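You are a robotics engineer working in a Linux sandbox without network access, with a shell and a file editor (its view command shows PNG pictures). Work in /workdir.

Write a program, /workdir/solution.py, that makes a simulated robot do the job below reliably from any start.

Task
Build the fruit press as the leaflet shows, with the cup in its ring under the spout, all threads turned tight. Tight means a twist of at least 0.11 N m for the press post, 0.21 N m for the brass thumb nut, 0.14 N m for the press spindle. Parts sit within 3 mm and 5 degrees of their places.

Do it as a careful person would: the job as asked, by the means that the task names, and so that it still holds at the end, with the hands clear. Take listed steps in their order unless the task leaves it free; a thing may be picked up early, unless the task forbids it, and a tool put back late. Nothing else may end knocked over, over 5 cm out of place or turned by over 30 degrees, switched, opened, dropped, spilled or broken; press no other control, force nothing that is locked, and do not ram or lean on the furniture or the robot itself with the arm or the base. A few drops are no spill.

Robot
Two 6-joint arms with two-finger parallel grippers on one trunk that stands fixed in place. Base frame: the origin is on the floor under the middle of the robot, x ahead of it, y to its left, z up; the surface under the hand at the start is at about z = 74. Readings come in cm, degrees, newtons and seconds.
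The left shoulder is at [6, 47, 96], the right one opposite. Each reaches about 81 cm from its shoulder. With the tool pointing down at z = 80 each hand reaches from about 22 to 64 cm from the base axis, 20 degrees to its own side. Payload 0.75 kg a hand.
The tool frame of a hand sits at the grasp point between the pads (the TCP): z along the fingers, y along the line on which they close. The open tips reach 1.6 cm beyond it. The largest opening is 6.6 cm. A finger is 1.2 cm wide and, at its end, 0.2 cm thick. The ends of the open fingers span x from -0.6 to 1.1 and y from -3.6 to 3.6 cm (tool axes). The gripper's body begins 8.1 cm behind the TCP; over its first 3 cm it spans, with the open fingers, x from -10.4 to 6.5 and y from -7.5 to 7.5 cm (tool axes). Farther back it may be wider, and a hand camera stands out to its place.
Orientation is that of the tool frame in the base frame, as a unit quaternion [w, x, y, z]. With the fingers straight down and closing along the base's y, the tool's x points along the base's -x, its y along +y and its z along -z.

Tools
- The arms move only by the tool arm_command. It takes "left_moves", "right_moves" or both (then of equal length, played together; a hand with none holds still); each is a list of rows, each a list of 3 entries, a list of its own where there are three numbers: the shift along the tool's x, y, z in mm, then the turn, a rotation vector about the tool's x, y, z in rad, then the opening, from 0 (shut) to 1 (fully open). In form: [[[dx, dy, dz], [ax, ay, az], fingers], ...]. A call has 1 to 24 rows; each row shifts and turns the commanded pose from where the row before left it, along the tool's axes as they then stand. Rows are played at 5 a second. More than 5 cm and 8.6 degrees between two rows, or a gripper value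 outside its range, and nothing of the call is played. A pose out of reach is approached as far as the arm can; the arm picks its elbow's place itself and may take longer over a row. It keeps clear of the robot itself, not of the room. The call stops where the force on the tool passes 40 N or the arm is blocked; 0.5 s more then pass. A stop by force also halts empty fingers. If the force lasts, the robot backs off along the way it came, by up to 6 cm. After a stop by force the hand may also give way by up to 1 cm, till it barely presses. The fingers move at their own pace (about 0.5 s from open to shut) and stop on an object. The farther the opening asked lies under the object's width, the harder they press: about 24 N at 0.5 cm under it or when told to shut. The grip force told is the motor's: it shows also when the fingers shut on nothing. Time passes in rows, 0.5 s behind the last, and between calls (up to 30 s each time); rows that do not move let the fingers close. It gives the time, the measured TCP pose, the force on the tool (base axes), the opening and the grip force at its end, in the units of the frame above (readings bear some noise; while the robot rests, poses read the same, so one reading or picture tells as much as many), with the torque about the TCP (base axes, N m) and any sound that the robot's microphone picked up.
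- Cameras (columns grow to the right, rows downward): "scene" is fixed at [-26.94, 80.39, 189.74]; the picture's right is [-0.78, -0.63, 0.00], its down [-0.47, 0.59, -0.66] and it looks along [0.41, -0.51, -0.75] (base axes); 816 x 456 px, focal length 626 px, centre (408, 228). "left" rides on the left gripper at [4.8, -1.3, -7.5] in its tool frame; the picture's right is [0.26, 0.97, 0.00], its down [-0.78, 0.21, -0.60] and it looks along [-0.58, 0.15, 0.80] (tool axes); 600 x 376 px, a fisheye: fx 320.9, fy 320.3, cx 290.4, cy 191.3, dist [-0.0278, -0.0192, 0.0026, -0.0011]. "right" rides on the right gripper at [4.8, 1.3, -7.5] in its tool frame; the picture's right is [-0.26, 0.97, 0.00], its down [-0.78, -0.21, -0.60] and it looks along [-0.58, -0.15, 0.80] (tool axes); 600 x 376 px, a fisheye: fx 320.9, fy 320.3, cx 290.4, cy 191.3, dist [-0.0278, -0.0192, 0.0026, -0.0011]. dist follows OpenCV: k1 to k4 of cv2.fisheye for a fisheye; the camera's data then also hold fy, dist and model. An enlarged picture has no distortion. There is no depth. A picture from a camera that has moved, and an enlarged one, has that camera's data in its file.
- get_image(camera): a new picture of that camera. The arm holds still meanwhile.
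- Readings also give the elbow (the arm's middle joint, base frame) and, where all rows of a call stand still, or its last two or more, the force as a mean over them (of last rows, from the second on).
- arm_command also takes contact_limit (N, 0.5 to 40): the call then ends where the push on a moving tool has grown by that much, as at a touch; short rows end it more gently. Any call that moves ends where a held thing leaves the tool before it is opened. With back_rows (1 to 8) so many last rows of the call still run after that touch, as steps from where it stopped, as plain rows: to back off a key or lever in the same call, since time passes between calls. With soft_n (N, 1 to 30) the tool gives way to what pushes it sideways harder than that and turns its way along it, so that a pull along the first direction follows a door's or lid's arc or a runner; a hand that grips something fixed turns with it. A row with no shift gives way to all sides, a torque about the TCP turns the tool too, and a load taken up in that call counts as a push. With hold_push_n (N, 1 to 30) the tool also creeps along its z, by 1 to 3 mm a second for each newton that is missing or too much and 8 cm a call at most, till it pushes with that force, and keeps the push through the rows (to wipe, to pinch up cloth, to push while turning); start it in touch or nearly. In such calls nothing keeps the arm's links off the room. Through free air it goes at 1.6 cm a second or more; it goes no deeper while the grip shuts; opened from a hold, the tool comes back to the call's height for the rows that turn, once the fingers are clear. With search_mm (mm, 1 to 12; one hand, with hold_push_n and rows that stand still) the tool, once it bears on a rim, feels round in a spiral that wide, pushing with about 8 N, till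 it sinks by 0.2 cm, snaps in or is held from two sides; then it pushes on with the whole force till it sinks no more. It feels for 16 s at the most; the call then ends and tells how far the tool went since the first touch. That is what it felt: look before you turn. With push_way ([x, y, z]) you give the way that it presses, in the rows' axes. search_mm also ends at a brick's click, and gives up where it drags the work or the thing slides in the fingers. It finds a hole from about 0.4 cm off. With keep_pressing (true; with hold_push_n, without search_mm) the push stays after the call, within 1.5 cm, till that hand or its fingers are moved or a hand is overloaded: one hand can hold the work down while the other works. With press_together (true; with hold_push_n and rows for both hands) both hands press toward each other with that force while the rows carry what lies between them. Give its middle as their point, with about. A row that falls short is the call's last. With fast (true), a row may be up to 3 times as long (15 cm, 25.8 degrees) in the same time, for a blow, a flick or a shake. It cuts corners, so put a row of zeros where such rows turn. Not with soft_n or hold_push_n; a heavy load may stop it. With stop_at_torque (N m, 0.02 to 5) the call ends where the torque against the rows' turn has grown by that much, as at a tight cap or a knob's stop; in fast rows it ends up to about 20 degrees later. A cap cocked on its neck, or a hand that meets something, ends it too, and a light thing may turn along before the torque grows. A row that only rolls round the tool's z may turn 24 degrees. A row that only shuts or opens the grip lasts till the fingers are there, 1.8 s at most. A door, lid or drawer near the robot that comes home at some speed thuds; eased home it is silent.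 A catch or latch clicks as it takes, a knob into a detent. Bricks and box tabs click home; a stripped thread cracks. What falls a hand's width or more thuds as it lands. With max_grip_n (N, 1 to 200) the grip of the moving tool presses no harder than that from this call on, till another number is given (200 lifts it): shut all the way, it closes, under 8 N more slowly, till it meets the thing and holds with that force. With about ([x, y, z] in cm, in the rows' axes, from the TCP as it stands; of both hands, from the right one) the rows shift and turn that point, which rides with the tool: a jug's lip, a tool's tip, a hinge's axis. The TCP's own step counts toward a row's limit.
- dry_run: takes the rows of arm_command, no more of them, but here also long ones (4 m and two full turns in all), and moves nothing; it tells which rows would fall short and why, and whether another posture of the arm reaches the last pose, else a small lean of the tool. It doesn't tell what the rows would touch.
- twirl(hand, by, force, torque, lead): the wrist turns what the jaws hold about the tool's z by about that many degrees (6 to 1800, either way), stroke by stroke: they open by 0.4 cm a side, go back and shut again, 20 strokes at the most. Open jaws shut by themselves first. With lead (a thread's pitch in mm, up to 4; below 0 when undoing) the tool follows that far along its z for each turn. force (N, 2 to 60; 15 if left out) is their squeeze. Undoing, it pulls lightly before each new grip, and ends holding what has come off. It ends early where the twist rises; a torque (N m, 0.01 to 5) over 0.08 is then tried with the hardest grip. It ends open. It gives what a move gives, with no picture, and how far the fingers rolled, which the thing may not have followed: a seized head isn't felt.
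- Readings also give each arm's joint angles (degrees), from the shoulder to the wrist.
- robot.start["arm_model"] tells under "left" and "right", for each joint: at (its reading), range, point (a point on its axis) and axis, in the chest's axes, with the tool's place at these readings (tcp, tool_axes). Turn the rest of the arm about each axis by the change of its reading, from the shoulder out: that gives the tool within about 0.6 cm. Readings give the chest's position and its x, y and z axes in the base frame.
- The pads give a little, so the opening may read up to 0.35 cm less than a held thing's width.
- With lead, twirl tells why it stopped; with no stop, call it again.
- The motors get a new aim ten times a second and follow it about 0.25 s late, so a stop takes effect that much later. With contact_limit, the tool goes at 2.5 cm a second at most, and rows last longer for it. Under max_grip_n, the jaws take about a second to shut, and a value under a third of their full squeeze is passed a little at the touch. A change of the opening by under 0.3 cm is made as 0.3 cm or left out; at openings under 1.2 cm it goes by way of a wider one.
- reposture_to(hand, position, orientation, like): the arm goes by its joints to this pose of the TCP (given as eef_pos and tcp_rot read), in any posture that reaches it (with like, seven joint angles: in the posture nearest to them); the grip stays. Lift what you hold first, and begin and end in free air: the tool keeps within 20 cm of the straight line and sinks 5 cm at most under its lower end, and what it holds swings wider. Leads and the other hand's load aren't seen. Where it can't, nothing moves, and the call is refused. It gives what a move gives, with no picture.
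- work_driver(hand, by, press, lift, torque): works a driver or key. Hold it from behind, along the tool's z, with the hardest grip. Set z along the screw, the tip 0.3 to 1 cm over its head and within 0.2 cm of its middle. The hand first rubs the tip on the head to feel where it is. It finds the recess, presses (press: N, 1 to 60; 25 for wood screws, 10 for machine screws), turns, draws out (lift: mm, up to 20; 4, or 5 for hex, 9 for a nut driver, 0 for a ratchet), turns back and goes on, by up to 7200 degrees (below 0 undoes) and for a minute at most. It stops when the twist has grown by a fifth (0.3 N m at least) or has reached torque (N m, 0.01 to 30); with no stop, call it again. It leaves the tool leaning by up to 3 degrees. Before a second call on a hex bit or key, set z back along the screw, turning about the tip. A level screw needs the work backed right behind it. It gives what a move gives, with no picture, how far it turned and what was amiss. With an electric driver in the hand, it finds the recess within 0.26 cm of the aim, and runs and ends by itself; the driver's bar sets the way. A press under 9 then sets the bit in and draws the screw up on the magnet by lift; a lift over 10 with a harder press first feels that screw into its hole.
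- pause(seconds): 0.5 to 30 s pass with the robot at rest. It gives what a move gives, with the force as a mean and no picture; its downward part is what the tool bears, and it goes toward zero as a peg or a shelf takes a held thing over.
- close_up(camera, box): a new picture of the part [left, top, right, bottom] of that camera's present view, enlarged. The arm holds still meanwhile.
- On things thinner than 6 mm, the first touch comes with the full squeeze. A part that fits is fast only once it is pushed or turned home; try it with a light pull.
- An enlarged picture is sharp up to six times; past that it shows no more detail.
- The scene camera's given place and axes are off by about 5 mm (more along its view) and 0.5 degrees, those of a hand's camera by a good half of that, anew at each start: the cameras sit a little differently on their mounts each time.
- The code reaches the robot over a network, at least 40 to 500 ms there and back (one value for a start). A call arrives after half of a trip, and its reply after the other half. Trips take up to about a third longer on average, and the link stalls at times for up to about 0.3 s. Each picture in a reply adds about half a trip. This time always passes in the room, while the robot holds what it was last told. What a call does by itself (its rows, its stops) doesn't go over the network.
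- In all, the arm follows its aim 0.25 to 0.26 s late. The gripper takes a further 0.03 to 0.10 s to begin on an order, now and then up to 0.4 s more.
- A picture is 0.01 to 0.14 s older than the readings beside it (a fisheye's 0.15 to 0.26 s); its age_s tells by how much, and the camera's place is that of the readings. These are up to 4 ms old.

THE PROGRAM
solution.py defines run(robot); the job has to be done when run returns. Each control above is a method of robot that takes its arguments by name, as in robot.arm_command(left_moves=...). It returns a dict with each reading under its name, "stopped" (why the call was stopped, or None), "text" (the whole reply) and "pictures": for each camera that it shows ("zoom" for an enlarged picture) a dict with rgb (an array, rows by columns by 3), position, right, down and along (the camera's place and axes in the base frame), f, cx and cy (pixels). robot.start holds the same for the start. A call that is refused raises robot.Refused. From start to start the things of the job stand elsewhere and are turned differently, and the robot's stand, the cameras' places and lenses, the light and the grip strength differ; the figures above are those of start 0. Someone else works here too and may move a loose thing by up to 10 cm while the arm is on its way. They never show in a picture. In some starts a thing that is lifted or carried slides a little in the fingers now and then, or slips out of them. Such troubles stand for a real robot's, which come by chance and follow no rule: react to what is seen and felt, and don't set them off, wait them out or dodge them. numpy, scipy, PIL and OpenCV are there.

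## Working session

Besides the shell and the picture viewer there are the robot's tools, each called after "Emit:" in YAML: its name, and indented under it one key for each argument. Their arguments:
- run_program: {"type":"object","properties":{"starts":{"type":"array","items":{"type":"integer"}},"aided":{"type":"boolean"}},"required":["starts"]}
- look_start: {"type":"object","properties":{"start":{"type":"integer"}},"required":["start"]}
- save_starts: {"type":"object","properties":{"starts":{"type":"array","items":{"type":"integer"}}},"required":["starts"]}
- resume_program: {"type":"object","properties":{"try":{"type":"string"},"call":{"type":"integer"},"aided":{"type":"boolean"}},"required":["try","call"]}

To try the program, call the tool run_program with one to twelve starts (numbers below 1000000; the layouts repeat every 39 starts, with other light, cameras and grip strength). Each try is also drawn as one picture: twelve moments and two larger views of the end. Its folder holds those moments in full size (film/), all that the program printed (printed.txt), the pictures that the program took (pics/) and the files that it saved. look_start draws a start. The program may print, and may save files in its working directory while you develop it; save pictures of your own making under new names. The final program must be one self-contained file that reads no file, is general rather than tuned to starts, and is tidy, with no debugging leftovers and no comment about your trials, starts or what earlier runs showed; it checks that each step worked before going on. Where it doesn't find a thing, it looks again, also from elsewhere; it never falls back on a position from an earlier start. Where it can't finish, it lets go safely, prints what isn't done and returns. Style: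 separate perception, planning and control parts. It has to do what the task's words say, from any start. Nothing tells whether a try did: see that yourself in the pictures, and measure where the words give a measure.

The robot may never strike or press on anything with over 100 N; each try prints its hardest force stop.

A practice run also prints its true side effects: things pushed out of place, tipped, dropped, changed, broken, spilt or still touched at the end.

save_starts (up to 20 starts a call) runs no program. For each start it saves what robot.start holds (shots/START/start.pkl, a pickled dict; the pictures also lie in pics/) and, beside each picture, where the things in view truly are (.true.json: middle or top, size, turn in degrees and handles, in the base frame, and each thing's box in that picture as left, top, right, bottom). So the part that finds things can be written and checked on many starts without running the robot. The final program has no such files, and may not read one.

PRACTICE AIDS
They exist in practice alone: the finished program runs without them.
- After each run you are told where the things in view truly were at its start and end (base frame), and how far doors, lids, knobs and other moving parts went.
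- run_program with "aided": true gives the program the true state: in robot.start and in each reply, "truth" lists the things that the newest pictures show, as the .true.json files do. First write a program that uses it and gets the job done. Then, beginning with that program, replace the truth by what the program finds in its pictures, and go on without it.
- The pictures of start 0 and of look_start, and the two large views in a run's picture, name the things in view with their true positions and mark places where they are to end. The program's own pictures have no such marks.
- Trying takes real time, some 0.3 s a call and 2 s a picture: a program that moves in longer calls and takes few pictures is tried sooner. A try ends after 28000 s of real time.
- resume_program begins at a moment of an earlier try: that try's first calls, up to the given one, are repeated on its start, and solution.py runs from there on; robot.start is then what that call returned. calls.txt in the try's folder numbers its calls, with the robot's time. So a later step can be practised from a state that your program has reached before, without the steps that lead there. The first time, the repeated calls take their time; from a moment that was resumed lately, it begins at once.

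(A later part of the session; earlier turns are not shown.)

```bash
cd /workdir; grep -n "pick post\|lifted\|closed post\|trouble\|locate post" runs/046_start245/notes.txt | sed -n '/pick post/,$p' | head -24 | cut -c1-150; echo; sed -n '/DONE yoke/,$p' runs/046_start248/notes.txt | grep -v "anchor\|side view\|approach [0-9]" | awk '!(/measure/ && /right/)' | cut -c1-140 | head -64
```

```text
347:[374] pick post 1 left cost=1.71 gap=0.55 width=1.80 at=[ 0.   0.  10.3] tilt=59.91
348:[377] locate post rack support=0.80 colour=1 seen=263 err=[ 0.02 -0.06 -0.02 -0.03 -0.02 -0.01]
349:[377] locate post 1 support=0.86 colour=1 seen=80 err=[ 0.02 -0.   -0.   -0.01 -0.08 -0.  ]
352:[381] closed post 1 width=1.73 wanted=1.80 error=[ 0.03 -0.09  0.    0.25  0.09  0.23] grip=33.50
353:[382] lifted rise=[-0.34 -0.05  0.15] force=[ 4.9 -9.4 -9.2]
354:[385] lifted rise=[-0.17 -0.11  0.65] force=[  6.1 -12.4  -9.6]
355:[388] lifted rise=[-0.23 -0.01  0.81] force=[  4.9 -11.2  -7.9]
356:[392] trouble the post 1 binds in its seat 
357:[392] pick post 1 left cost=1.69 gap=0.55 width=1.80 at=[ 0.   0.  10.3] tilt=59.86
358:[394] locate post 1 support=0.88 colour=1 seen=79 err=[-0.28  0.11  0.05  0.24  0.14  0.  ]
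361:[398] closed post 1 width=1.71 wanted=1.80 error=[-0.07  0.02  0.05  0.   -0.01 -0.17] grip=33.30
362:[399] lifted rise=[-0.16 -0.04  0.41] force=[ 4.6 -8.2 -7.9]
363:[402] lifted rise=[-0.08  0.14  0.37] force=[  7.  -12.9  -8.8]
364:[405] lifted rise=[-0.1   0.16  0.45] force=[  7.  -14.5  -9. ]
365:[409] trouble the post 1 binds in its seat 
366:[409] pick post 1 left cost=1.81 gap=0.55 width=1.80 at=[ 0.   0.  10.3] tilt=59.97
367:[412] locate post 1 support=0.83 colour=1 seen=80 err=[-0.48 -0.14 -0.17  0.31 -0.13  0.  ]
369:[415] closed post 1 width=1.71 wanted=1.80 error=[ 0.12  0.06 -0.04  0.24  0.02 -0.08] grip=32.90
370:[416] lifted rise=[ 0.01 -0.    0.68] force=[ 6.2 -5.9 -7.8]
371:[419] lifted rise=[0.13 0.11 0.56] force=[ 10.3 -10.4  -8.2]
372:[422] lifted rise=[0.07 0.12 0.74] force=[ 8.8 -9.  -7. ]
373:[426] trouble the post 1 binds in its seat 
374:[426] pick post 1 left cost=1.72 gap=0.55 width=1.80 at=[ 0.   0.  10.3] tilt=60.11
375:[429] locate post 1 support=0.82 colour=1 seen=80 err=[ 0.15  0.07 -0.03  0.22  0.02  0.  ]

[668] DONE yoke 
[668] pick nut 1 right cost=9.04 gap=0.55 width=3.00 at=[0.   0.   1.15] tilt=0.18
[671] locate post rack support=0.78 colour=1 seen=81 err=[-0.02  0.02 -0.08 -0.15  0.14 -0.13]
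[671] locate nut 1 support=0.76 colour=1 seen=41 err=[-0.01 -0.01  0.   -0.27  0.49 -0.  ]
[674] closed nut 1 width=2.92 wanted=3.00 error=[ 0.03  0.05  0.14 -0.41 -0.1  -0.06] grip=26.40
[675] lifted rise=[0.1  0.12 2.88] force=[ 0.9  0.8 -3.2]
[675] seat left nut cost=inf seat=0
[675] set down nut 1 at=[-18.  -4.   0.]
[682] pick nut 1 left cost=0.17 gap=0.55 width=3.00 at=[-0.03  0.    1.14] tilt=20.00
[688] locate nut 1 support=0.94 colour=1 seen=41 err=[-0.08  0.01 -0.18 -0.26  0.45 -0.  ]
[691] closed nut 1 width=2.85 wanted=3.00 error=[ 0.03 -0.18 -0.03  0.16  0.24  0.14] grip=26.60
[692] lifted rise=[ 0.09 -0.14  2.78] force=[ 0.5 -0.5 -2.3]
[692] seat left nut cost=0.07 seat=0
[697] measure nut 1 left support=0.70 seen=57 err=[-0.15  0.09  0.17  0.06  1.44 -0.01]
[701] pushed goal=-0.50 lag=0.00 at=[-0.05 -0.03 -0.01 -0.08  0.17 -0.03] force=[ 5.1 -3.4  2.4]
[703] measure nut 1 left support=0.88 seen=59 err=[ 0.06  0.05  0.03  0.3   0.08 -0.01]
[703] on stud off=[0.01 0.01 0.01] lean=0.34
[709] measure nut 1 left support=0.90 seen=89 err=[ 0.02  0.01 -0.    0.07  0.24  0.  ]
[709] placed nut 1 off=[ 0.02  0.01 -0.    0.07  0.24  0.  ] at=[ 0.02 10.81 20.53] yaw=-0.09
[709] sweep left tilt=40 span=145.00
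[716] stroke turned=145.00 width=2.92 twist=[0.08] off=[-0.16  0.02 -0.12] true=None
[721] stroke turned=145.00 width=2.88 twist=[0.09] off=[0.1  0.05 0.12] true=None
[726] stroke turned=145.00 width=2.83 twist=[0.05] off=[0.1  0.07 0.04] true=None
[731] stroke turned=145.00 width=2.85 twist=[0.09] off=[0.08 0.02 0.08] true=None
[736] stroke turned=145.00 width=2.88 twist=[0.11] off=[-0.04  0.01 -0.  ] true=None
[741] stroke turned=145.00 width=2.92 twist=[0.06] off=[-0.01  0.03 -0.  ] true=None
[746] stroke turned=145.00 width=2.92 twist=[0.08] off=[0.05 0.07 0.06] true=None
[751] stroke turned=145.00 width=2.88 twist=[0.05] off=[-0.05  0.    0.03] true=None
[756] stroke turned=145.00 width=2.83 twist=[0.08] off=[-0.17  0.01  0.05] true=None
[761] stroke turned=145.00 width=2.85 twist=[0.09] off=[ 0.03 -0.01 -0.03] true=None
[766] stroke turned=145.00 width=2.88 twist=[0.1] off=[ 0.04  0.   -0.  ] true=None
[771] stroke turned=145.00 width=2.92 twist=[0.08] off=[-0.06  0.02 -0.05] true=None
[776] stroke turned=145.00 width=2.90 twist=[0.1] off=[ 0.02  0.03 -0.06] true=None
[781] stroke turned=145.00 width=2.88 twist=[0.07] off=[-0.02  0.07 -0.04] true=None
[785] stroke turned=60.00 width=2.83 twist=[0.02] off=[-0.03  0.01 -0.03] true=None
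[791] measure nut 1 left support=0.84 seen=93 err=[ 0.04  0.01 -0.01 -0.1   0.1  -0.  ]
[791] placed nut 1 off=[ 0.04  0.01 -0.01 -0.1   0.1  -0.  ] at=[ 0.04 10.81 19.79] yaw=-0.00
[795] stroke turned=35.00 width=2.83 twist=[0.09] off=[0.25 0.   0.14] true=None
[798] stroke turned=35.00 width=2.85 twist=[0.22] off=[-0.03  0.02 -0.02] true=None
[801] stroke turned=35.00 width=2.90 twist=[0.23] off=[ 0.01  0.01 -0.  ] true=None
[804] stroke turned=35.00 width=2.90 twist=[0.25] off=[-0.07  0.03  0.03] true=None
[807] stroke turned=35.00 width=2.90 twist=[0.19] off=[0.01 0.01 0.03] true=None
[810] stroke turned=35.00 width=2.90 twist=[0.22] off=[-0.03  0.01  0.05] true=None
[813] stroke turned=35.00 width=2.90 twist=[0.21] off=[-0.04  0.03 -0.01] true=None
[816] stroke turned=35.00 width=2.92 twist=[0.2] off=[-0.01  0.    0.04] true=None
[819] stroke turned=35.00 width=2.90 twist=[0.24] off=[0.01 0.01 0.07] true=None
[822] stroke turned=35.00 width=2.92 twist=[0.24] off=[0.05 0.03 0.03] true=None
[831] stroke turned=35.00 width=2.92 twist=[0.24 0.12 0.29 0.46 0.4  0.33 0.24] off=[0.06 0.   0.1 ] true=None
[837] measure nut 1 left support=0.60 seen=82 err=[ 0.23  0.18 -0.06 -0.17 -0.29 -0.  ]
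[837] placed nut 1 off=[ 0.23  0.18 -0.06 -0.17 -0.29 -0.  ] at=[ 0.23 10.98 19.66] yaw=0.00
[839] measure nut 1 left support=0.62 seen=82 err=[ 0.21  0.2  -0.08  0.27 -0.11  0.  ]
[839] placed nut 1 off=[ 0.21  0.2  -0.08  0.27 -0.11  0.  ] at=[ 0.21 11.   19.64] yaw=-0.00
[839] trouble the nut 1 does not sit in its place 
[839] pick nut 1 left cost=0.88 gap=0.55 width=3.00 at=[-0.03  0.    1.14] tilt=19.82
[841] locate nut 1 support=0.91 colour=1 seen=41 err=[-0.2  -0.28  0.05 -0.38  0.15 -0.  ]
[844] closed nut 1 width=2.88 wanted=3.00 error=[ 0.02 -0.05 -0.04  0.21 -0.    0.07] grip=26.30
[845] lifted rise=[-0.12  0.13  0.55] force=[ -4.2   1.5 -15.4]
[848] lifted rise=[-0.11  0.19  0.71] force=[ 6.5 -2.8 -9.4]
[850] trouble the nut 1 has left the fingers 
[859] search nut 1 supports=[0.03 0.85 0.85 0.85 0.06 0.07 0.23 0.32]
[859] found at=[56.32 15.34 93.81] yaw=-0.40 lean=0.30
[859] sweep left tilt=40 span=145.00
[863] stroke turned=35.00 width=2.92 twist=[0.23] off=[0.14 0.01 0.21] true=None
[866] stroke turned=35.00 width=2.92 twist=[0.21] off=[-0.1   0.03 -0.  ] true=None
```

View /workdir/runs/046_start245/film.png

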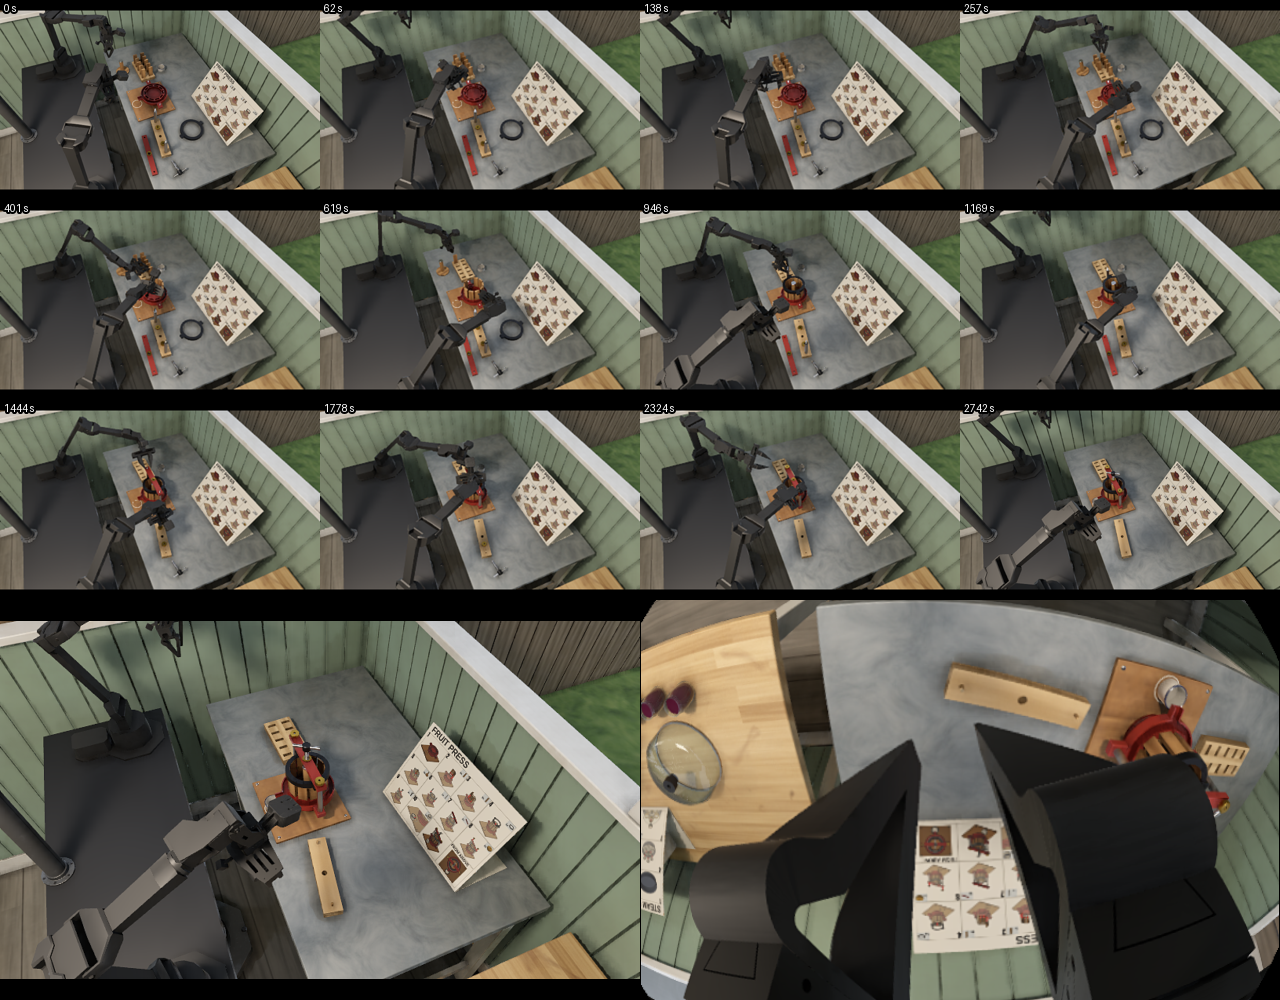

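```bash
cd /workdir; wc -l src/*; grep -n "def \|^class " src/h_job.py
```

```text
   185 src/a_geometry.py
   123 src/b_robot.py
   467 src/c_parts.py
   314 src/d_vision.py
   394 src/e_scene.py
   404 src/f_planning.py
   240 src/g_control.py
   624 src/h_job.py
  2751 total
17:class Job:
18:    def __init__(self, robot):
27:    def other(self, arm):
30:    def nearest(self, place):
34:    def holder(self):
37:    def space(self, arm, opening=None, without=()):
43:    def make_room(self, arm, postures):
49:    def route(self, arm, joints, margin, keep=0.85):
55:    def go(self, arm, joints, margin=2.5):
75:    def park(self, arm):
80:    def wake(self):
95:    def calibrate(self, arm):
113:    def look_at(self, arm, target, distances, avoid=()):
124:    def scrutinise(self, part, frame):
133:    def recognise(self, part, found, least):
139:    def survey(self):
163:    def lost(self, part, sign):
168:    def find(self, part, target):
187:    def study(self, part):
194:    def close_on(self, arm, part, frame, grip):
209:    def let_go(self, arm):
216:    def lift(self, arm, way):
230:    def pick_up(self, parts, target):
254:    def hand_over(self, giver, costs):
272:    def set_down(self, arm, target=None):
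288:    def choose_seat(self, arm, target):
299:    def attend(self, arm, joints, frame, shape, avoid=()):
311:    def look_at_seat(self, part, *frames):
315:    def aim(self, arm, target, seat, avoid):
325:    def askew(self, arm, seat):
332:    def put_in(self, arm, target, seat):
336:        def tool_at(height):
339:        def height():
369:    def slide_in(self, arm, target, seat):
381:    def inspect(self, arm, part, doubt):
397:    def fit_part(self, shape, target):
418:    def stroke(self, arm, sweep, part, degrees, steps=1, **options):
443:    def screw_home(self, part, target):
458:        def seat_with(left):
486:    def lean_on(self, arm, crank, foot):
509:    def push_round(self, arm, crank, foot, start, closing):
524:    def crank_home(self, part, target):
555:    def fetch_early(self, part, target):
567:    def install(self, shape, target):
576:    def free_hands(self):
585:    def persist(self, work, *details, attempts=6):
600:    def stand_clear(self):
609:def run(robot):
```

```bash
cd /workdir; cat src/c_parts.py
```

```text
# ======================================================================================================================
# The parts, each in a frame at the middle of its underside
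# ======================================================================================================================

TABLE, WALL_TOP = 74.0, 115.5
PLATFORM = block((-30, 17.4), (-63, 63), (0, 83.6))


def rectangle(x, y):
    return np.array([(x[0], y[0]), (x[1], y[0]), (x[1], y[1]), (x[0], y[1])], float)


def polygon(apothem, count):
    angles = np.arange(count) * 2 * np.pi / count
    return np.c_[np.cos(angles), np.sin(angles)] * apothem / np.cos(np.pi / count)


def both(half):
    return -half, half


def balls_in(solids):
    """Balls that roughly fill some solids."""
    balls = []
    for middle, half, bore in solids:
        if bore > 0 or (bore == 0 and half[0] > 1.5 * half[2]):
            radius = max(0.45, min(half[2], (half[0] - bore) / 2))
            rim = half[0] - min(radius, (half[0] - bore) / 2)
            spots = [(*at, z) for at in polygon(rim, 14) * np.cos(np.pi / 14) for z in {*both(max(0, half[2] - radius))}]
        else:
            radius = half.min()
            spots = itertools.product(*(np.linspace(*both(h - radius), math.ceil(min(12, h / radius - 0.1))) for h in half))
        balls += [(*moved(middle, spot), radius) for spot in spots]
    return np.array(balls).reshape(-1, 4)


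def leaning(height, raised):
    """The ways in which fingers that come a little from one side tip a part as they shut on it at some height."""
    return [shift(z=raised) @ turn("x", lean) @ shift(z=-height) for lean in (*both(7), *both(11))]


Grip = namedtuple("Grip", "tool width cost")
ALL_TILTS, TOP_TILTS, UNDER_TILTS = np.arange(-130, 131, 10), np.r_[-60:0:10, 0:66:5], np.arange(70, 291, 10)

# The cost of a grip that serves only to take up a part that has fallen over.
RESCUE = 6.0


class Shape:
    """What a part is like: points on its edges, round sides, spots of colour, the solids that fill it and its grips.

    An edge's sign tells that it is brighter on its left (1) or right (-1); a key edge is level and easy to see.
    Rests are the ways in which a slender part may lie, overturns those in which a squat one lies only after a fall."""

    def __init__(self, spacing, period=360, weight=0.0, least_support=0.45, telltale=None):
        self.spacing, self.period, self.weight = spacing, period, weight
        self.least_support, self.telltale = least_support, telltale
        self.edges, self.rounds, self.spots, self.solids, self.grips = np.zeros((0, 8)), [], [], [], []
        self.symmetries, self.leans = turn("z", np.arange(0, 360, period or 10)), []
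        self.lying, self.rests, self.overturns, self.stance = self, [], [], np.eye(4)

    def _add(self, points, ways, sign, key, frame):
        rows = np.c_[moved(frame, points), ways @ frame[:3, :3].T, np.tile([sign, key], (len(points), 1))]
        self.edges = np.vstack([self.edges, rows])

    def line(self, start, end, sign=0, key=False, frame=np.eye(4)):
        way = np.subtract(end, start)
        count = max(3, round(norm(way) / self.spacing))
        shares = (np.arange(count)[:, None] + 1) / (count + 1)
        self._add(start + way * shares, np.tile(way / norm(way), (count, 1)), sign, key, frame)

    def loop(self, corners, z, sign=0, key=False, frame=np.eye(4)):
        for start, end in zip(corners, np.roll(corners, -1, 0)):
            self.line((*start, z), (*end, z), sign, key, frame)

    def circle(self, radius, z, sign=0, key=False, frame=np.eye(4), span=180):
        count = max(10, round(radius * np.radians(2 * span) / self.spacing))
        angles = np.radians(span) * ((2 * np.arange(count) + 1) / count - 1)
        cos, sin = np.cos(angles), np.sin(angles)
        self._add(np.c_[radius * cos, radius * sin, 0 * cos + z], np.c_[-sin, cos, 0 * cos], sign, key, frame)

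    def box(self, x, y, z, key=False, frame=np.eye(4)):
        self.solids.append(block(x, y, z, frame))
        self.loop(rectangle(x, y), z[0], frame=frame)
        self.loop(rectangle(x, y), z[1], key=key, frame=frame)
        for corner in rectangle(x, y):
            self.line((*corner, z[0]), (*corner, z[1]), frame=frame)

    def side(self, radius, z, bore=0.0, frame=np.eye(4), sign=0):
        self.solids.append(tube(radius, z, bore, frame))
        self.rounds.append((frame, radius, np.linspace(*z, max(2, round(np.ptp(z) / self.spacing)) + 2)[1:-1], sign))

    def rod(self, radius, z, bore=0.0, key=False, frame=np.eye(4)):
        self.side(radius, z, bore, frame)
        self.circle(radius, z[0], frame=frame)
        self.circle(radius, z[1], key=key, frame=frame)
        if bore:
            self.circle(bore, z[1], key=key, frame=frame)

    def paint(self, colour, corners, z):
        self.spots += [(colour, np.array([*corner, z])) for corner in corners]

    def grip(self, width, place, bearings, tilts, depth, cost=0.0, frame=np.eye(4)):
        """Grips across a width at a place, as far as the hand keeps clear of the rest of the part."""
        tools = frame @ pinching(place, *grid(bearings, tilts), depth)
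        balls = np.vstack([finger_balls(width + 0.6), body_balls("left"), body_balls("right")])
        rooms = [Solids(self.solids).clearance(moved(tools @ shift(z=-back), balls[:, :3]), balls[:, 3], 1) for back in (0, 1, 3)]
        self.grips += [Grip(tool, width, cost) for tool in tools[np.min(rooms, 0) > 0.18]]

    def joined(self, others):
        """This shape together with others, each given with its pose."""
        whole = Shape(self.spacing, self.period)
        for shape, frame in [(self, np.eye(4)), *others]:
            rows = np.c_[moved(frame, shape.edges[:, :3]), shape.edges[:, 3:6] @ frame[:3, :3].T, shape.edges[:, 6:]]
            whole.edges = np.vstack([whole.edges, rows])
            whole.rounds += [(frame @ inner, *rest) for inner, *rest in shape.rounds]
            whole.spots += [(colour, moved(frame, point)) for colour, point in shape.spots]
            whole.solids += placed(frame, shape.solids)
        return whole

    def laid(self, rest):
        """How this shape looks when it lies in one of its rests."""
        shape = Shape(self.spacing).joined([(self.lying, rest)])
        shape.edges[:, 7] = 0
        return shape

    def corners(self):
        return np.vstack([corners_of(solid) for solid in self.solids])

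    def keys(self):
        """Points and directions of the key edges; where none are named, of the level ones that show from above."""
        if self.edges[:, 7].any():
            return self.edges[self.edges[:, 7] > 0]
        points, ways, _ = self.outline(300 * UP)
        return np.c_[points, ways][(np.abs(ways[:, 2]) < 0.4) & ~Solids(self.solids).hide(300 * UP, points)]

    @property
    def middle(self):
        return (self.corners.min(0) + self.corners.max(0)) / 2

    @property
    def slides(self):
        """No shift and, for a slender part, shifts along its length, which leave most of its edges on the same lines."""
        sizes = np.ptp(self.corners, axis=0)
        slender = sizes > 3 * np.median(sizes)
        return [pose(along * slender) for along in ((0, -3.0, 3.0) if slender.any() else (0,))]

    def outline(self, eye):
        """Points, directions and signs of all edges, with those that the round sides show to this eye."""
        rows = [self.edges[:, :7]]
        for frame, radius, heights, sign in self.rounds:
            x, y, _ = moved(inv(frame), eye)
            for side in (1, -1) if math.hypot(x, y) > radius else ():
                angle = math.atan2(y, x) + side * math.acos(radius / math.hypot(x, y))
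                points = np.c_[np.tile([radius * math.cos(angle), radius * math.sin(angle)], (len(heights), 1)), heights]
                rows.append(np.c_[moved(frame, points), np.tile([*(side * frame[:3, 2]), sign], (len(heights), 1))])
        rows = np.vstack(rows)
        return rows[:, :3], rows[:, 3:6], rows[:, 6]


BOARD_TOP, TRAY_FLOOR, LUG_TOP, SLOT_TOP, STUD_TOP = 1.2, 5.68, 6.98, 7.49, 8.1
SLOT_RADIUS, STUD_SPAN, RING_PLACE = 5.9, 10.8, -12.2
SLOT_BEARINGS = (54, 18, -18, -54, -90), (-126, -162, 162, 126, 90)
STAVE_HALF, STAVE_LENGTH = (0.5, 1.45), 9.8
POST_SHOULDER, POST_LENGTH, YOKE_HEIGHT, BUSH_TOP, BAR_HEIGHT = 11.2, 13.8, 1.55, 2.0, 8.07


def base_shape():
    shape = Shape(0.7)
    shape.circle(8.79, 6.99, key=True, span=165)
    shape.circle(8.38, 6.99, -1, span=165)
    shape.circle(8.78, 4.98, span=165)
    shape.loop(polygon(6.84, 10), SLOT_TOP, 1, key=True)
    shape.loop(polygon(5.05, 10), SLOT_TOP, -1, key=True)
    shape.loop(polygon(5.05, 10), TRAY_FLOOR, 1)
    for bearing in sum(SLOT_BEARINGS, ()):
        shape.loop(rectangle((5.364, 6.433), both(1.495)), SLOT_TOP, -1, frame=turn("z", bearing))
        shape.solids.append(block((5.05, 6.84), both(1.9), (TRAY_FLOOR, SLOT_TOP), turn("z", bearing)))
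    shape.loop(rectangle((-15.87, 9.89), both(13.4)), BOARD_TOP - 0.03, key=True)
    shape.circle(2.99, BOARD_TOP, -1, key=True, frame=shift(RING_PLACE))
    shape.circle(3.3, BOARD_TOP, 1, frame=shift(RING_PLACE))
    for side in (1, -1):
        for x in both(1.43):
            shape.line((x, side * 8.8, 6.85), (x, side * 12.32, 6.85), key=True)
            shape.line((x, side * 8.8, 5.17), (x, side * 12.32, 5.17))
        shape.line((-1.43, side * 12.32, 6.85), (1.43, side * 12.32, 6.85), key=True)
        shape.solids.append(block(both(1.43), (side * 8.4, side * 12.32), (5.17, 6.85)))
        shape.side(0.36, (LUG_TOP, STUD_TOP), frame=shift(y=side * STUD_SPAN))
        shape.circle(0.3, STUD_TOP, frame=shift(y=side * STUD_SPAN))
        for y in (1.33, 0.97):
            shape.line((-8.8, side * y, 6.65), (-11.2, side * y, 6.65))
        for x in (-14.45, 8.46):
            shape.circle(0.41, BOARD_TOP + 0.1, frame=shift(x, side * 11.97))
        shape.paint("red", [(0, side * 9.5), (-10, side * 0.6)], LUG_TOP)
        shape.paint("wood", [(-14, side * 9), (-9, side * 11), (-14, side * 5), (7, side * 11)], BOARD_TOP)
    shape.solids += [tube(8.79, (5.0, 6.99), 8.38), tube(8.79, (5.0, TRAY_FLOOR)), tube(6.5, (BOARD_TOP, 5.0)),
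                     block((-11.2, -8.6), both(1.33), (5.0, 6.65)), block((-15.87, 9.89), both(13.4), (0, BOARD_TOP - 0.03))]
    shape.paint("red", [*polygon(3, 8), *polygon(1.2, 4)], TRAY_FLOOR + 0.8)
    return shape


def stave_shape():
    shape, (x, y) = Shape(0.6, 180, weight=0.25), STAVE_HALF
    shape.solids.append(block(both(x), both(y), (0.1, STAVE_LENGTH - 0.1)))
    for z in (0.15, STAVE_LENGTH - 0.15):
        shape.loop(rectangle(both(x), both(y)), z)
    shape.loop(rectangle(both(x - 0.15), both(y - 0.15)), STAVE_LENGTH, key=True)
    for corner in rectangle(both(x), both(y)):
        shape.line((*corner, 0.15), (*corner, STAVE_LENGTH - 0.15))
    shape.lying = shape.joined([])
    shape.rests = [shift(-4.9, 0, half) @ turn("y", 90) @ turn("z", roll) for half, roll in ((x, 0), (y, 90))]
    shape.lying.spots += [("wood", np.array([0, aside, z])) for aside in both(0.6) for z in (1, 4.9, 8.8)]
    shape.paint("wood", [(0, 0)], STAVE_LENGTH)
    for aside in (-0.5, 0, 0.5):
        shape.grip(2 * x, (0, aside, STAVE_LENGTH - 1.1), [90], TOP_TILTS, 0.8, abs(aside) / 2)
    shape.grip(2 * y, (0, 0, STAVE_LENGTH - 1.0), [0], TOP_TILTS, 0.7, 0.5)
    shape.grip(2 * y, (0, 0, STAVE_LENGTH - 0.45), [0], np.arange(-45, 46, 5), 0.3, 1.0)
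    shape.grip(2 * y, (0, 0, STAVE_LENGTH - 3.0), [0], ALL_TILTS, 0.3, 1.5)
    shape.grip(2 * x, (0, 0, STAVE_LENGTH - 3.0), [90], ALL_TILTS, 0.8, 1.0)
    upside_down = shift(z=STAVE_LENGTH) @ turn("x", 180)
    shape.symmetries = np.concatenate([shape.symmetries, upside_down @ shape.symmetries])
    return shape


def stave_rack_shape():
    shape = Shape(0.7, 180)
    shape.box(both(10.76), both(5.3), (0, 2.58), key=True)
    shape.paint("wood", [(x, y) for x in (-10, -6.3, -2.1, 2.1, 6.3, 10) for y in (-4.5, 0, 4.5)], 2.58)
    return shape


def ram_shape():
    shape = Shape(0.5, 0, weight=0.6)
    shape.rod(4.88, (0, 1.3), key=True)
    shape.side(1.39, (1.3, 10.6))
    shape.circle(1.39, 1.3)
    shape.side(1.5, (10.6, 11.2))
    shape.circle(1.5, 10.6)
    shape.circle(1.42, 11.2, key=True)
    shape.lying, shape.rests = shape.joined([]), [shift(-4, 0, 5.04) @ turn("y", 108.85)]
    shape.lying.spots += [("wood", z * UP) for z in (1, 3, 5, 7, 9)]
    shape.paint("wood", polygon(3.6, 8), 1.3)
    shape.paint("plain", polygon(0.4, 3), 11.2)
    shape.grip(2.9, (0, 0, 10.3), [0], TOP_TILTS, 0.8)
    shape.grip(2.8, (0, 0, 6.5), [0], ALL_TILTS, 0.7, 0.5)
    return shape


def cup_shape():
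    shape = Shape(0.4, 0, weight=0.4)
    shape.side(2.72, (0.3, 3.06), 2.52)
    shape.circle(2.59, 0.14)
    shape.rod(2.8, (3.06, 3.4), 2.52, key=True)
    shape.solids.append(tube(2.59, (0, 0.3)))
    shape.paint("plain", polygon(1.5, 6), 3.4)
    shape.overturns = [shift(z=3.4) @ turn("y", 180), shift(-1.7, 0, 2.78) @ turn("y", 88)]
    shape.grip(5.45, (0, 0, 1.1), [0], UNDER_TILTS, 0.6, RESCUE)
    shape.grip(5.45, (0, 0, 2.5), [0], TOP_TILTS, 0.6)
    shape.grip(5.45, (0, 0, 2.75), [0], np.arange(40, 61, 3), 0.45, 0.7)
    shape.leans = leaning(2.6, 2.6)
    return shape


def hoop_shape():
    shape = Shape(0.6, 180, weight=0.6)
    shape.side(7.09, (0, 1.6), 6.75)
    shape.solids.append(tube(7.09, (1.3, 1.6), 5.56))
    shape.circle(7.09, 0)
    shape.circle(7.09, 1.6, key=True)
    shape.circle(5.56, 1.6, key=True)
    for side in (1, -1):
        shape.box(both(1.15), sorted((side * 7.0, side * 8.8)), (0.35, 1.55), key=True)
        shape.paint("dark", [(x, side * y) for x in both(0.5) for y in (7.6, 8.3)], 1.6)
    shape.paint("dark", polygon(6.1, 12), 1.6)
    shape.paint("light", [*polygon(3, 4), *polygon(9, 6)], 1.6)
    for bearing in range(-72, 73, 36):
        shape.grip(1.53, moved(turn("z", bearing), (6.32, 0, 1.4)), [bearing + 90], TOP_TILTS, 0.45)
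    shape.grip(2.3, (0, 8.1, 1.0), [90], TOP_TILTS, 0.5, 3.5)
    return shape


def yoke_shape():
    """Its edges fit as well when it has slid along them, so its brass bush has to show too."""
    shape = Shape(0.6, 180, weight=1.2, telltale="wood")
    shape.box(both(12.4), both(1.5), (0, YOKE_HEIGHT), key=True)
    shape.rod(1.4, (YOKE_HEIGHT, BUSH_TOP), 0.75, key=True)
    shape.circle(0.75, 0)
    for x, z in itertools.product(both(STUD_SPAN), (0, YOKE_HEIGHT)):
        shape.circle(0.44, z, -1 if z else 1, frame=shift(x))
    shape.lying = shape.joined([])
    shape.overturns = [shift(z=BUSH_TOP) @ turn("x", 180), shift(0, 0.8, 1.5) @ turn("x", 90)]
    shape.lying.paint("red", [(side * x, 0) for side in (1, -1) for x in (1.0, 1.1, 1.2, 1.3, 3, 6, 9, 11.8)], 0.3)
    shape.paint("red", [(side * x, y) for side in (1, -1) for x in (3, 6, 9, 11.8) for y in both(0.8)], YOKE_HEIGHT)
    shape.paint("wood", polygon(1.0, 8), BUSH_TOP)
    for x in (-4.5, -2.5, 0, 2.5, 4.5):
        shape.grip(3.0, (x, 0, 0.9), [0], TOP_TILTS, 0.5, abs(x) / 2.5)
    for x in both(2.5):
        shape.grip(3.0, (x, 0, 0.65), [0], UNDER_TILTS, 0.5, RESCUE)
        shape.grip(YOKE_HEIGHT, (1.1 * x, 0, 0.4), [0], TOP_TILTS, 0.6, RESCUE, shift(z=YOKE_HEIGHT / 2) @ turn("x", 90))
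    shape.leans = leaning(0.9, 1.05)
    return shape


def post_rack_shape():
    shape = Shape(0.6, 180)
    shape.box(both(12.9), both(2.8), (0, 2.8), key=True)
    shape.paint("wood", [(x, y) for x in (-12.1, -8.3, -2.5, 2.5, 8.3, 12.1) for y in both(1.9)], 2.8)
    return shape


def post_shape():
    shape = Shape(0.5, 0, weight=0.9)
    shape.rod(0.9, (0, POST_SHOULDER))
    shape.side(0.38, (POST_SHOULDER, POST_LENGTH - 0.1))
    shape.circle(0.3, POST_LENGTH)
    shape.lying, shape.rests = shape.joined([]), [shift(-6.5, 0, 0.9) @ turn("y", 90)]
    shape.lying.spots += [("metal", z * UP) for z in (1, 4, 7, 10)]
    shape.paint("plain", polygon(0.5, 3), POST_SHOULDER)
    shape.grip(1.8, (0, 0, 10.3), [0], ALL_TILTS, 0.6)
    shape.grip(1.8, (0, 0, 6.0), [0], ALL_TILTS, 0.6, 0.3)
    return shape


def nut_shape():
    shape = Shape(0.35, 0, weight=0.3)
    shape.rod(0.92, (0, 0.4))
    shape.side(1.5, (0.45, 1.45), 0.44)
    shape.circle(1.41, 1.5, key=True)
    shape.circle(0.44, 1.5, key=True)
    shape.circle(1.41, 0.475)
    shape.circle(0.44, 0)
    shape.lying = shape.joined([])
    shape.rests = [shift(z=1.5) @ turn("y", 180), shift(-0.95, 0, 1.5) @ turn("y", 90)]
    shape.lying.paint("brass", polygon(0.9, 6), 0.95)
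    shape.paint("brass", polygon(0.8, 4), 1.5)
    shape.grip(3.0, (0, 0, 1.05), [0], TOP_TILTS, 0.5)
    shape.grip(3.0, (0, 0, 0.85), [0], UNDER_TILTS, 0.45, RESCUE)
    return shape


def spindle_shape(shine=0):
    """With shine, the metal is taken to be brighter than the shade that surrounds it on the bench."""
    shape = Shape(0.4, 180, weight=0.8, least_support=0.35)
    shape.side(0.68, (0.15, 6.9), sign=shine)
    shape.circle(0.48, 0)
    shape.side(1.29, (6.95, 9.05), sign=-shine)
    for z in (6.9, 9.1):
        shape.circle(1.17, z)
    for side in (1, -1):
        shape.side(0.49, (1.3, 4.13), frame=shift(z=BAR_HEIGHT) @ turn("y", side * 90), sign=shine)
        shape.circle(0.42, 4.17, frame=shift(z=BAR_HEIGHT) @ turn("y", side * 90))
    for z in (7.5, 8.5):
        shape.paint("dark", [(x, 0) for x in both(0.6)], z)
    if shine:
        shape.paint("metal", [(x, 0) for x in (*both(2.4), *both(3.4))], BAR_HEIGHT)
        shape.spots += [("metal", z * UP) for z in (1, 2.5, 4, 5.5)]
        return shape
    shape.grip(2.6, (0, 0, BAR_HEIGHT + 0.15), np.arange(-30, 31, 15), TOP_TILTS, 1.1)
    for z, cost in ((5.4, 0.7), (4.0, 1.2), (2.6, 2.5)):
        shape.grip(1.4, (0, 0, z), np.arange(0, 180, 15), ALL_TILTS, 0.45, cost)
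    shape.grip(1.0, (0, 0, 3.0), np.arange(0, 180, 15), ALL_TILTS, 0.4, 3.0, shift(z=BAR_HEIGHT) @ turn("y", 90))
    shape.lying, shape.rests = spindle_shape(shine=1), [shift(-5, 0, 0.65) @ turn("y", 85) @ turn("z", 90)]
    shape.stance = shape.rests[0]
    return shape


def leaflet_shape():
    shape, lean = Shape(1.5), turn("y", 30)
    shape.solids += [block((0, 0.3), both(21), (0, 29.7), lean), block((6, 17), both(21), (0, 10))]
    for z in (0, 29.7):
        shape.line((0, -21, z), (0, 21, z), key=True, frame=lean)
    for y in both(21):
        shape.line((0, y, 0), (0, y, 29.7), frame=lean)
    for z in (0.8, 28.9):
        shape.spots += [("paper", moved(lean, (0, y, z))) for y in (-20.3, -15, -10, -5, 0, 20.3)]
    shape.spots += [("paper", moved(lean, (0, y, 15))) for y in both(20.4)]
    return shape


def room_solids(press):
    """The bench, the robot's own platform and the low walls that stand to the left of the press and behind it."""
    x, y = press[:2, 3]
    return [block((x - 21.6, 200), both(200), (0, TABLE - 0.15)), PLATFORM,
            block((-100, 200), (y + 65.5, y + 78), (0, WALL_TOP)), block((x + 53, x + 66), both(200), (0, WALL_TOP))]


BASE, STAVE, STAVE_RACK, RAM, CUP = base_shape(), stave_shape(), stave_rack_shape(), ram_shape(), cup_shape()
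HOOP, YOKE, POST_RACK, POST, NUT = hoop_shape(), yoke_shape(), post_rack_shape(), post_shape(), nut_shape()
SPINDLE, LEAFLET = spindle_shape(), leaflet_shape()
SPINDLE_SEAT = shift(z=0.5)
STAVE_SEATS = [shift(4.2 * i, 2.8 * j, 0.8) for j in (1, -1) for i in range(-2, 3)]
POST_SEATS = [shift(10.5 * side, 0, 2.8) for side in (1, -1)]
NUT_SEATS = [shift(5.6 * side, 0, 2.8) for side in (1, -1)]

# How a round part is held for turning. A thread: turns from its first to its end, cm a turn, N m when tight, and how
# far above its end a tight part may be seen.
Hold = namedtuple("Hold", "width height depth")
Thread = namedtuple("Thread", "hold turns pitch twist leeway")
POST_THREAD = Thread(Hold(1.8, 10.3, 0.8), 4, 0.125, 0.11, 0.07)
NUT_THREAD = Thread(Hold(3.0, 1.05, 0.5), 6.5, 0.125, 0.21, 0.22)
SPINDLE_THREAD = Thread(None, 4, 0.6, 0.14, 0.3)
STAVE_TOP, YOKE_LEVEL = TRAY_FLOOR + STAVE_LENGTH, LUG_TOP + POST_SHOULDER
POST_TOP = LUG_TOP + POST_LENGTH


class Target(namedtuple("Target", "name seats costs mouth hover play thread lead_in", defaults=[UP, 0.1, None, 0])):
    """Where a part is to go in the press: the poses at which it may be let go and their costs, the height at which it
    first meets the press, the shift from there to where it hovers, by how much it may miss the mouth, its thread and
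    how far that has to be turned before the part stays on it."""

    @property
    def home(self):
        return self.seats[0] @ shift(z=-self.thread.turns * self.thread.pitch if self.thread else 0)

    @property
    def on_stud(self):
        return bool(self.thread and self.thread.hold)

    @property
    def slides(self):
        return bool(self.hover[0])

    def way_out(self, frame):
        """The shift that takes a part from a pose by its seat to where it hovers."""
        return self.hover + UP * max(0, self.mouth - frame[2, 3])

    def within(self, press):
        return self._replace(seats=[press @ seat for seat in self.seats], mouth=self.mouth + press[2, 3])

    def holds(self, shape, frame):
        """Whether a part with this pose sits in its place, or on the thread that leads there."""
        offs = inv(self.seats[0]) @ frame @ shape.symmetries
        off = offs[gap_between(np.eye(4), offs)[1].argmin()]
        askew = gap_between(np.eye(4), off)[1] if shape.period and not self.thread else lean_of(off)
        centred = norm(off[:2, 3]) < (0.2 if self.slides else 0.26)
        return centred and askew < 5 and (self.home - self.seats[0])[2, 3] - 0.3 < off[2, 3] < 0.25


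def stave_target(bearing):
    seat = turn("z", bearing) @ shift(SLOT_RADIUS, 0, TRAY_FLOOR)
    return Target(f"stave at {bearing} degrees", [seat, shift(z=1.15) @ seat], [0, 0.5], SLOT_TOP, play=0.12)


def post_target(hand):
    return Target(f"{hand} post", [shift(0, SIDES[hand] * STUD_SPAN, LUG_TOP + 0.5)], [0], STUD_TOP, thread=POST_THREAD)


def nut_target(hand):
    seat = shift(0, SIDES[hand] * STUD_SPAN, YOKE_LEVEL + YOKE_HEIGHT + 0.8)
    return Target(f"{hand} nut", [seat], [0], POST_TOP, thread=NUT_THREAD)


HOOP_TARGET = Target("hoop", shift(z=STAVE_TOP - np.array([1.35, 0.4])), [0, 0], STAVE_TOP, play=0.15)
RAM_TARGET = Target("ram", [shift(z=TRAY_FLOOR)], [0], SLOT_TOP, 9.8 * UP, 0.13)
YOKE_TARGET = Target("yoke", [standing(0, 0, YOKE_LEVEL, 90)], [0], POST_TOP)
SPINDLE_TARGET = Target("spindle", standing(0, 0, YOKE_LEVEL + 1.08, np.arange(0, 180, 15)), [0] * 12,
                        YOKE_LEVEL + BUSH_TOP, play=0.13, thread=SPINDLE_THREAD, lead_in=45)
CUP_TARGET = Target("cup", [shift(RING_PLACE, 0, BOARD_TOP)], [0], BOARD_TOP, np.array([-3.0, 0, 1.0]), 0.13)

# The leaflet's steps, in its order.
STEPS = [*((STAVE, stave_target(bearing)) for bearing in sum(SLOT_BEARINGS, ())), (HOOP, HOOP_TARGET), (RAM, RAM_TARGET),
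         *((POST, post_target(hand)) for hand in SIDES), (YOKE, YOKE_TARGET), *((NUT, nut_target(hand)) for hand in SIDES),
         (SPINDLE, SPINDLE_TARGET), (CUP, CUP_TARGET)]
```

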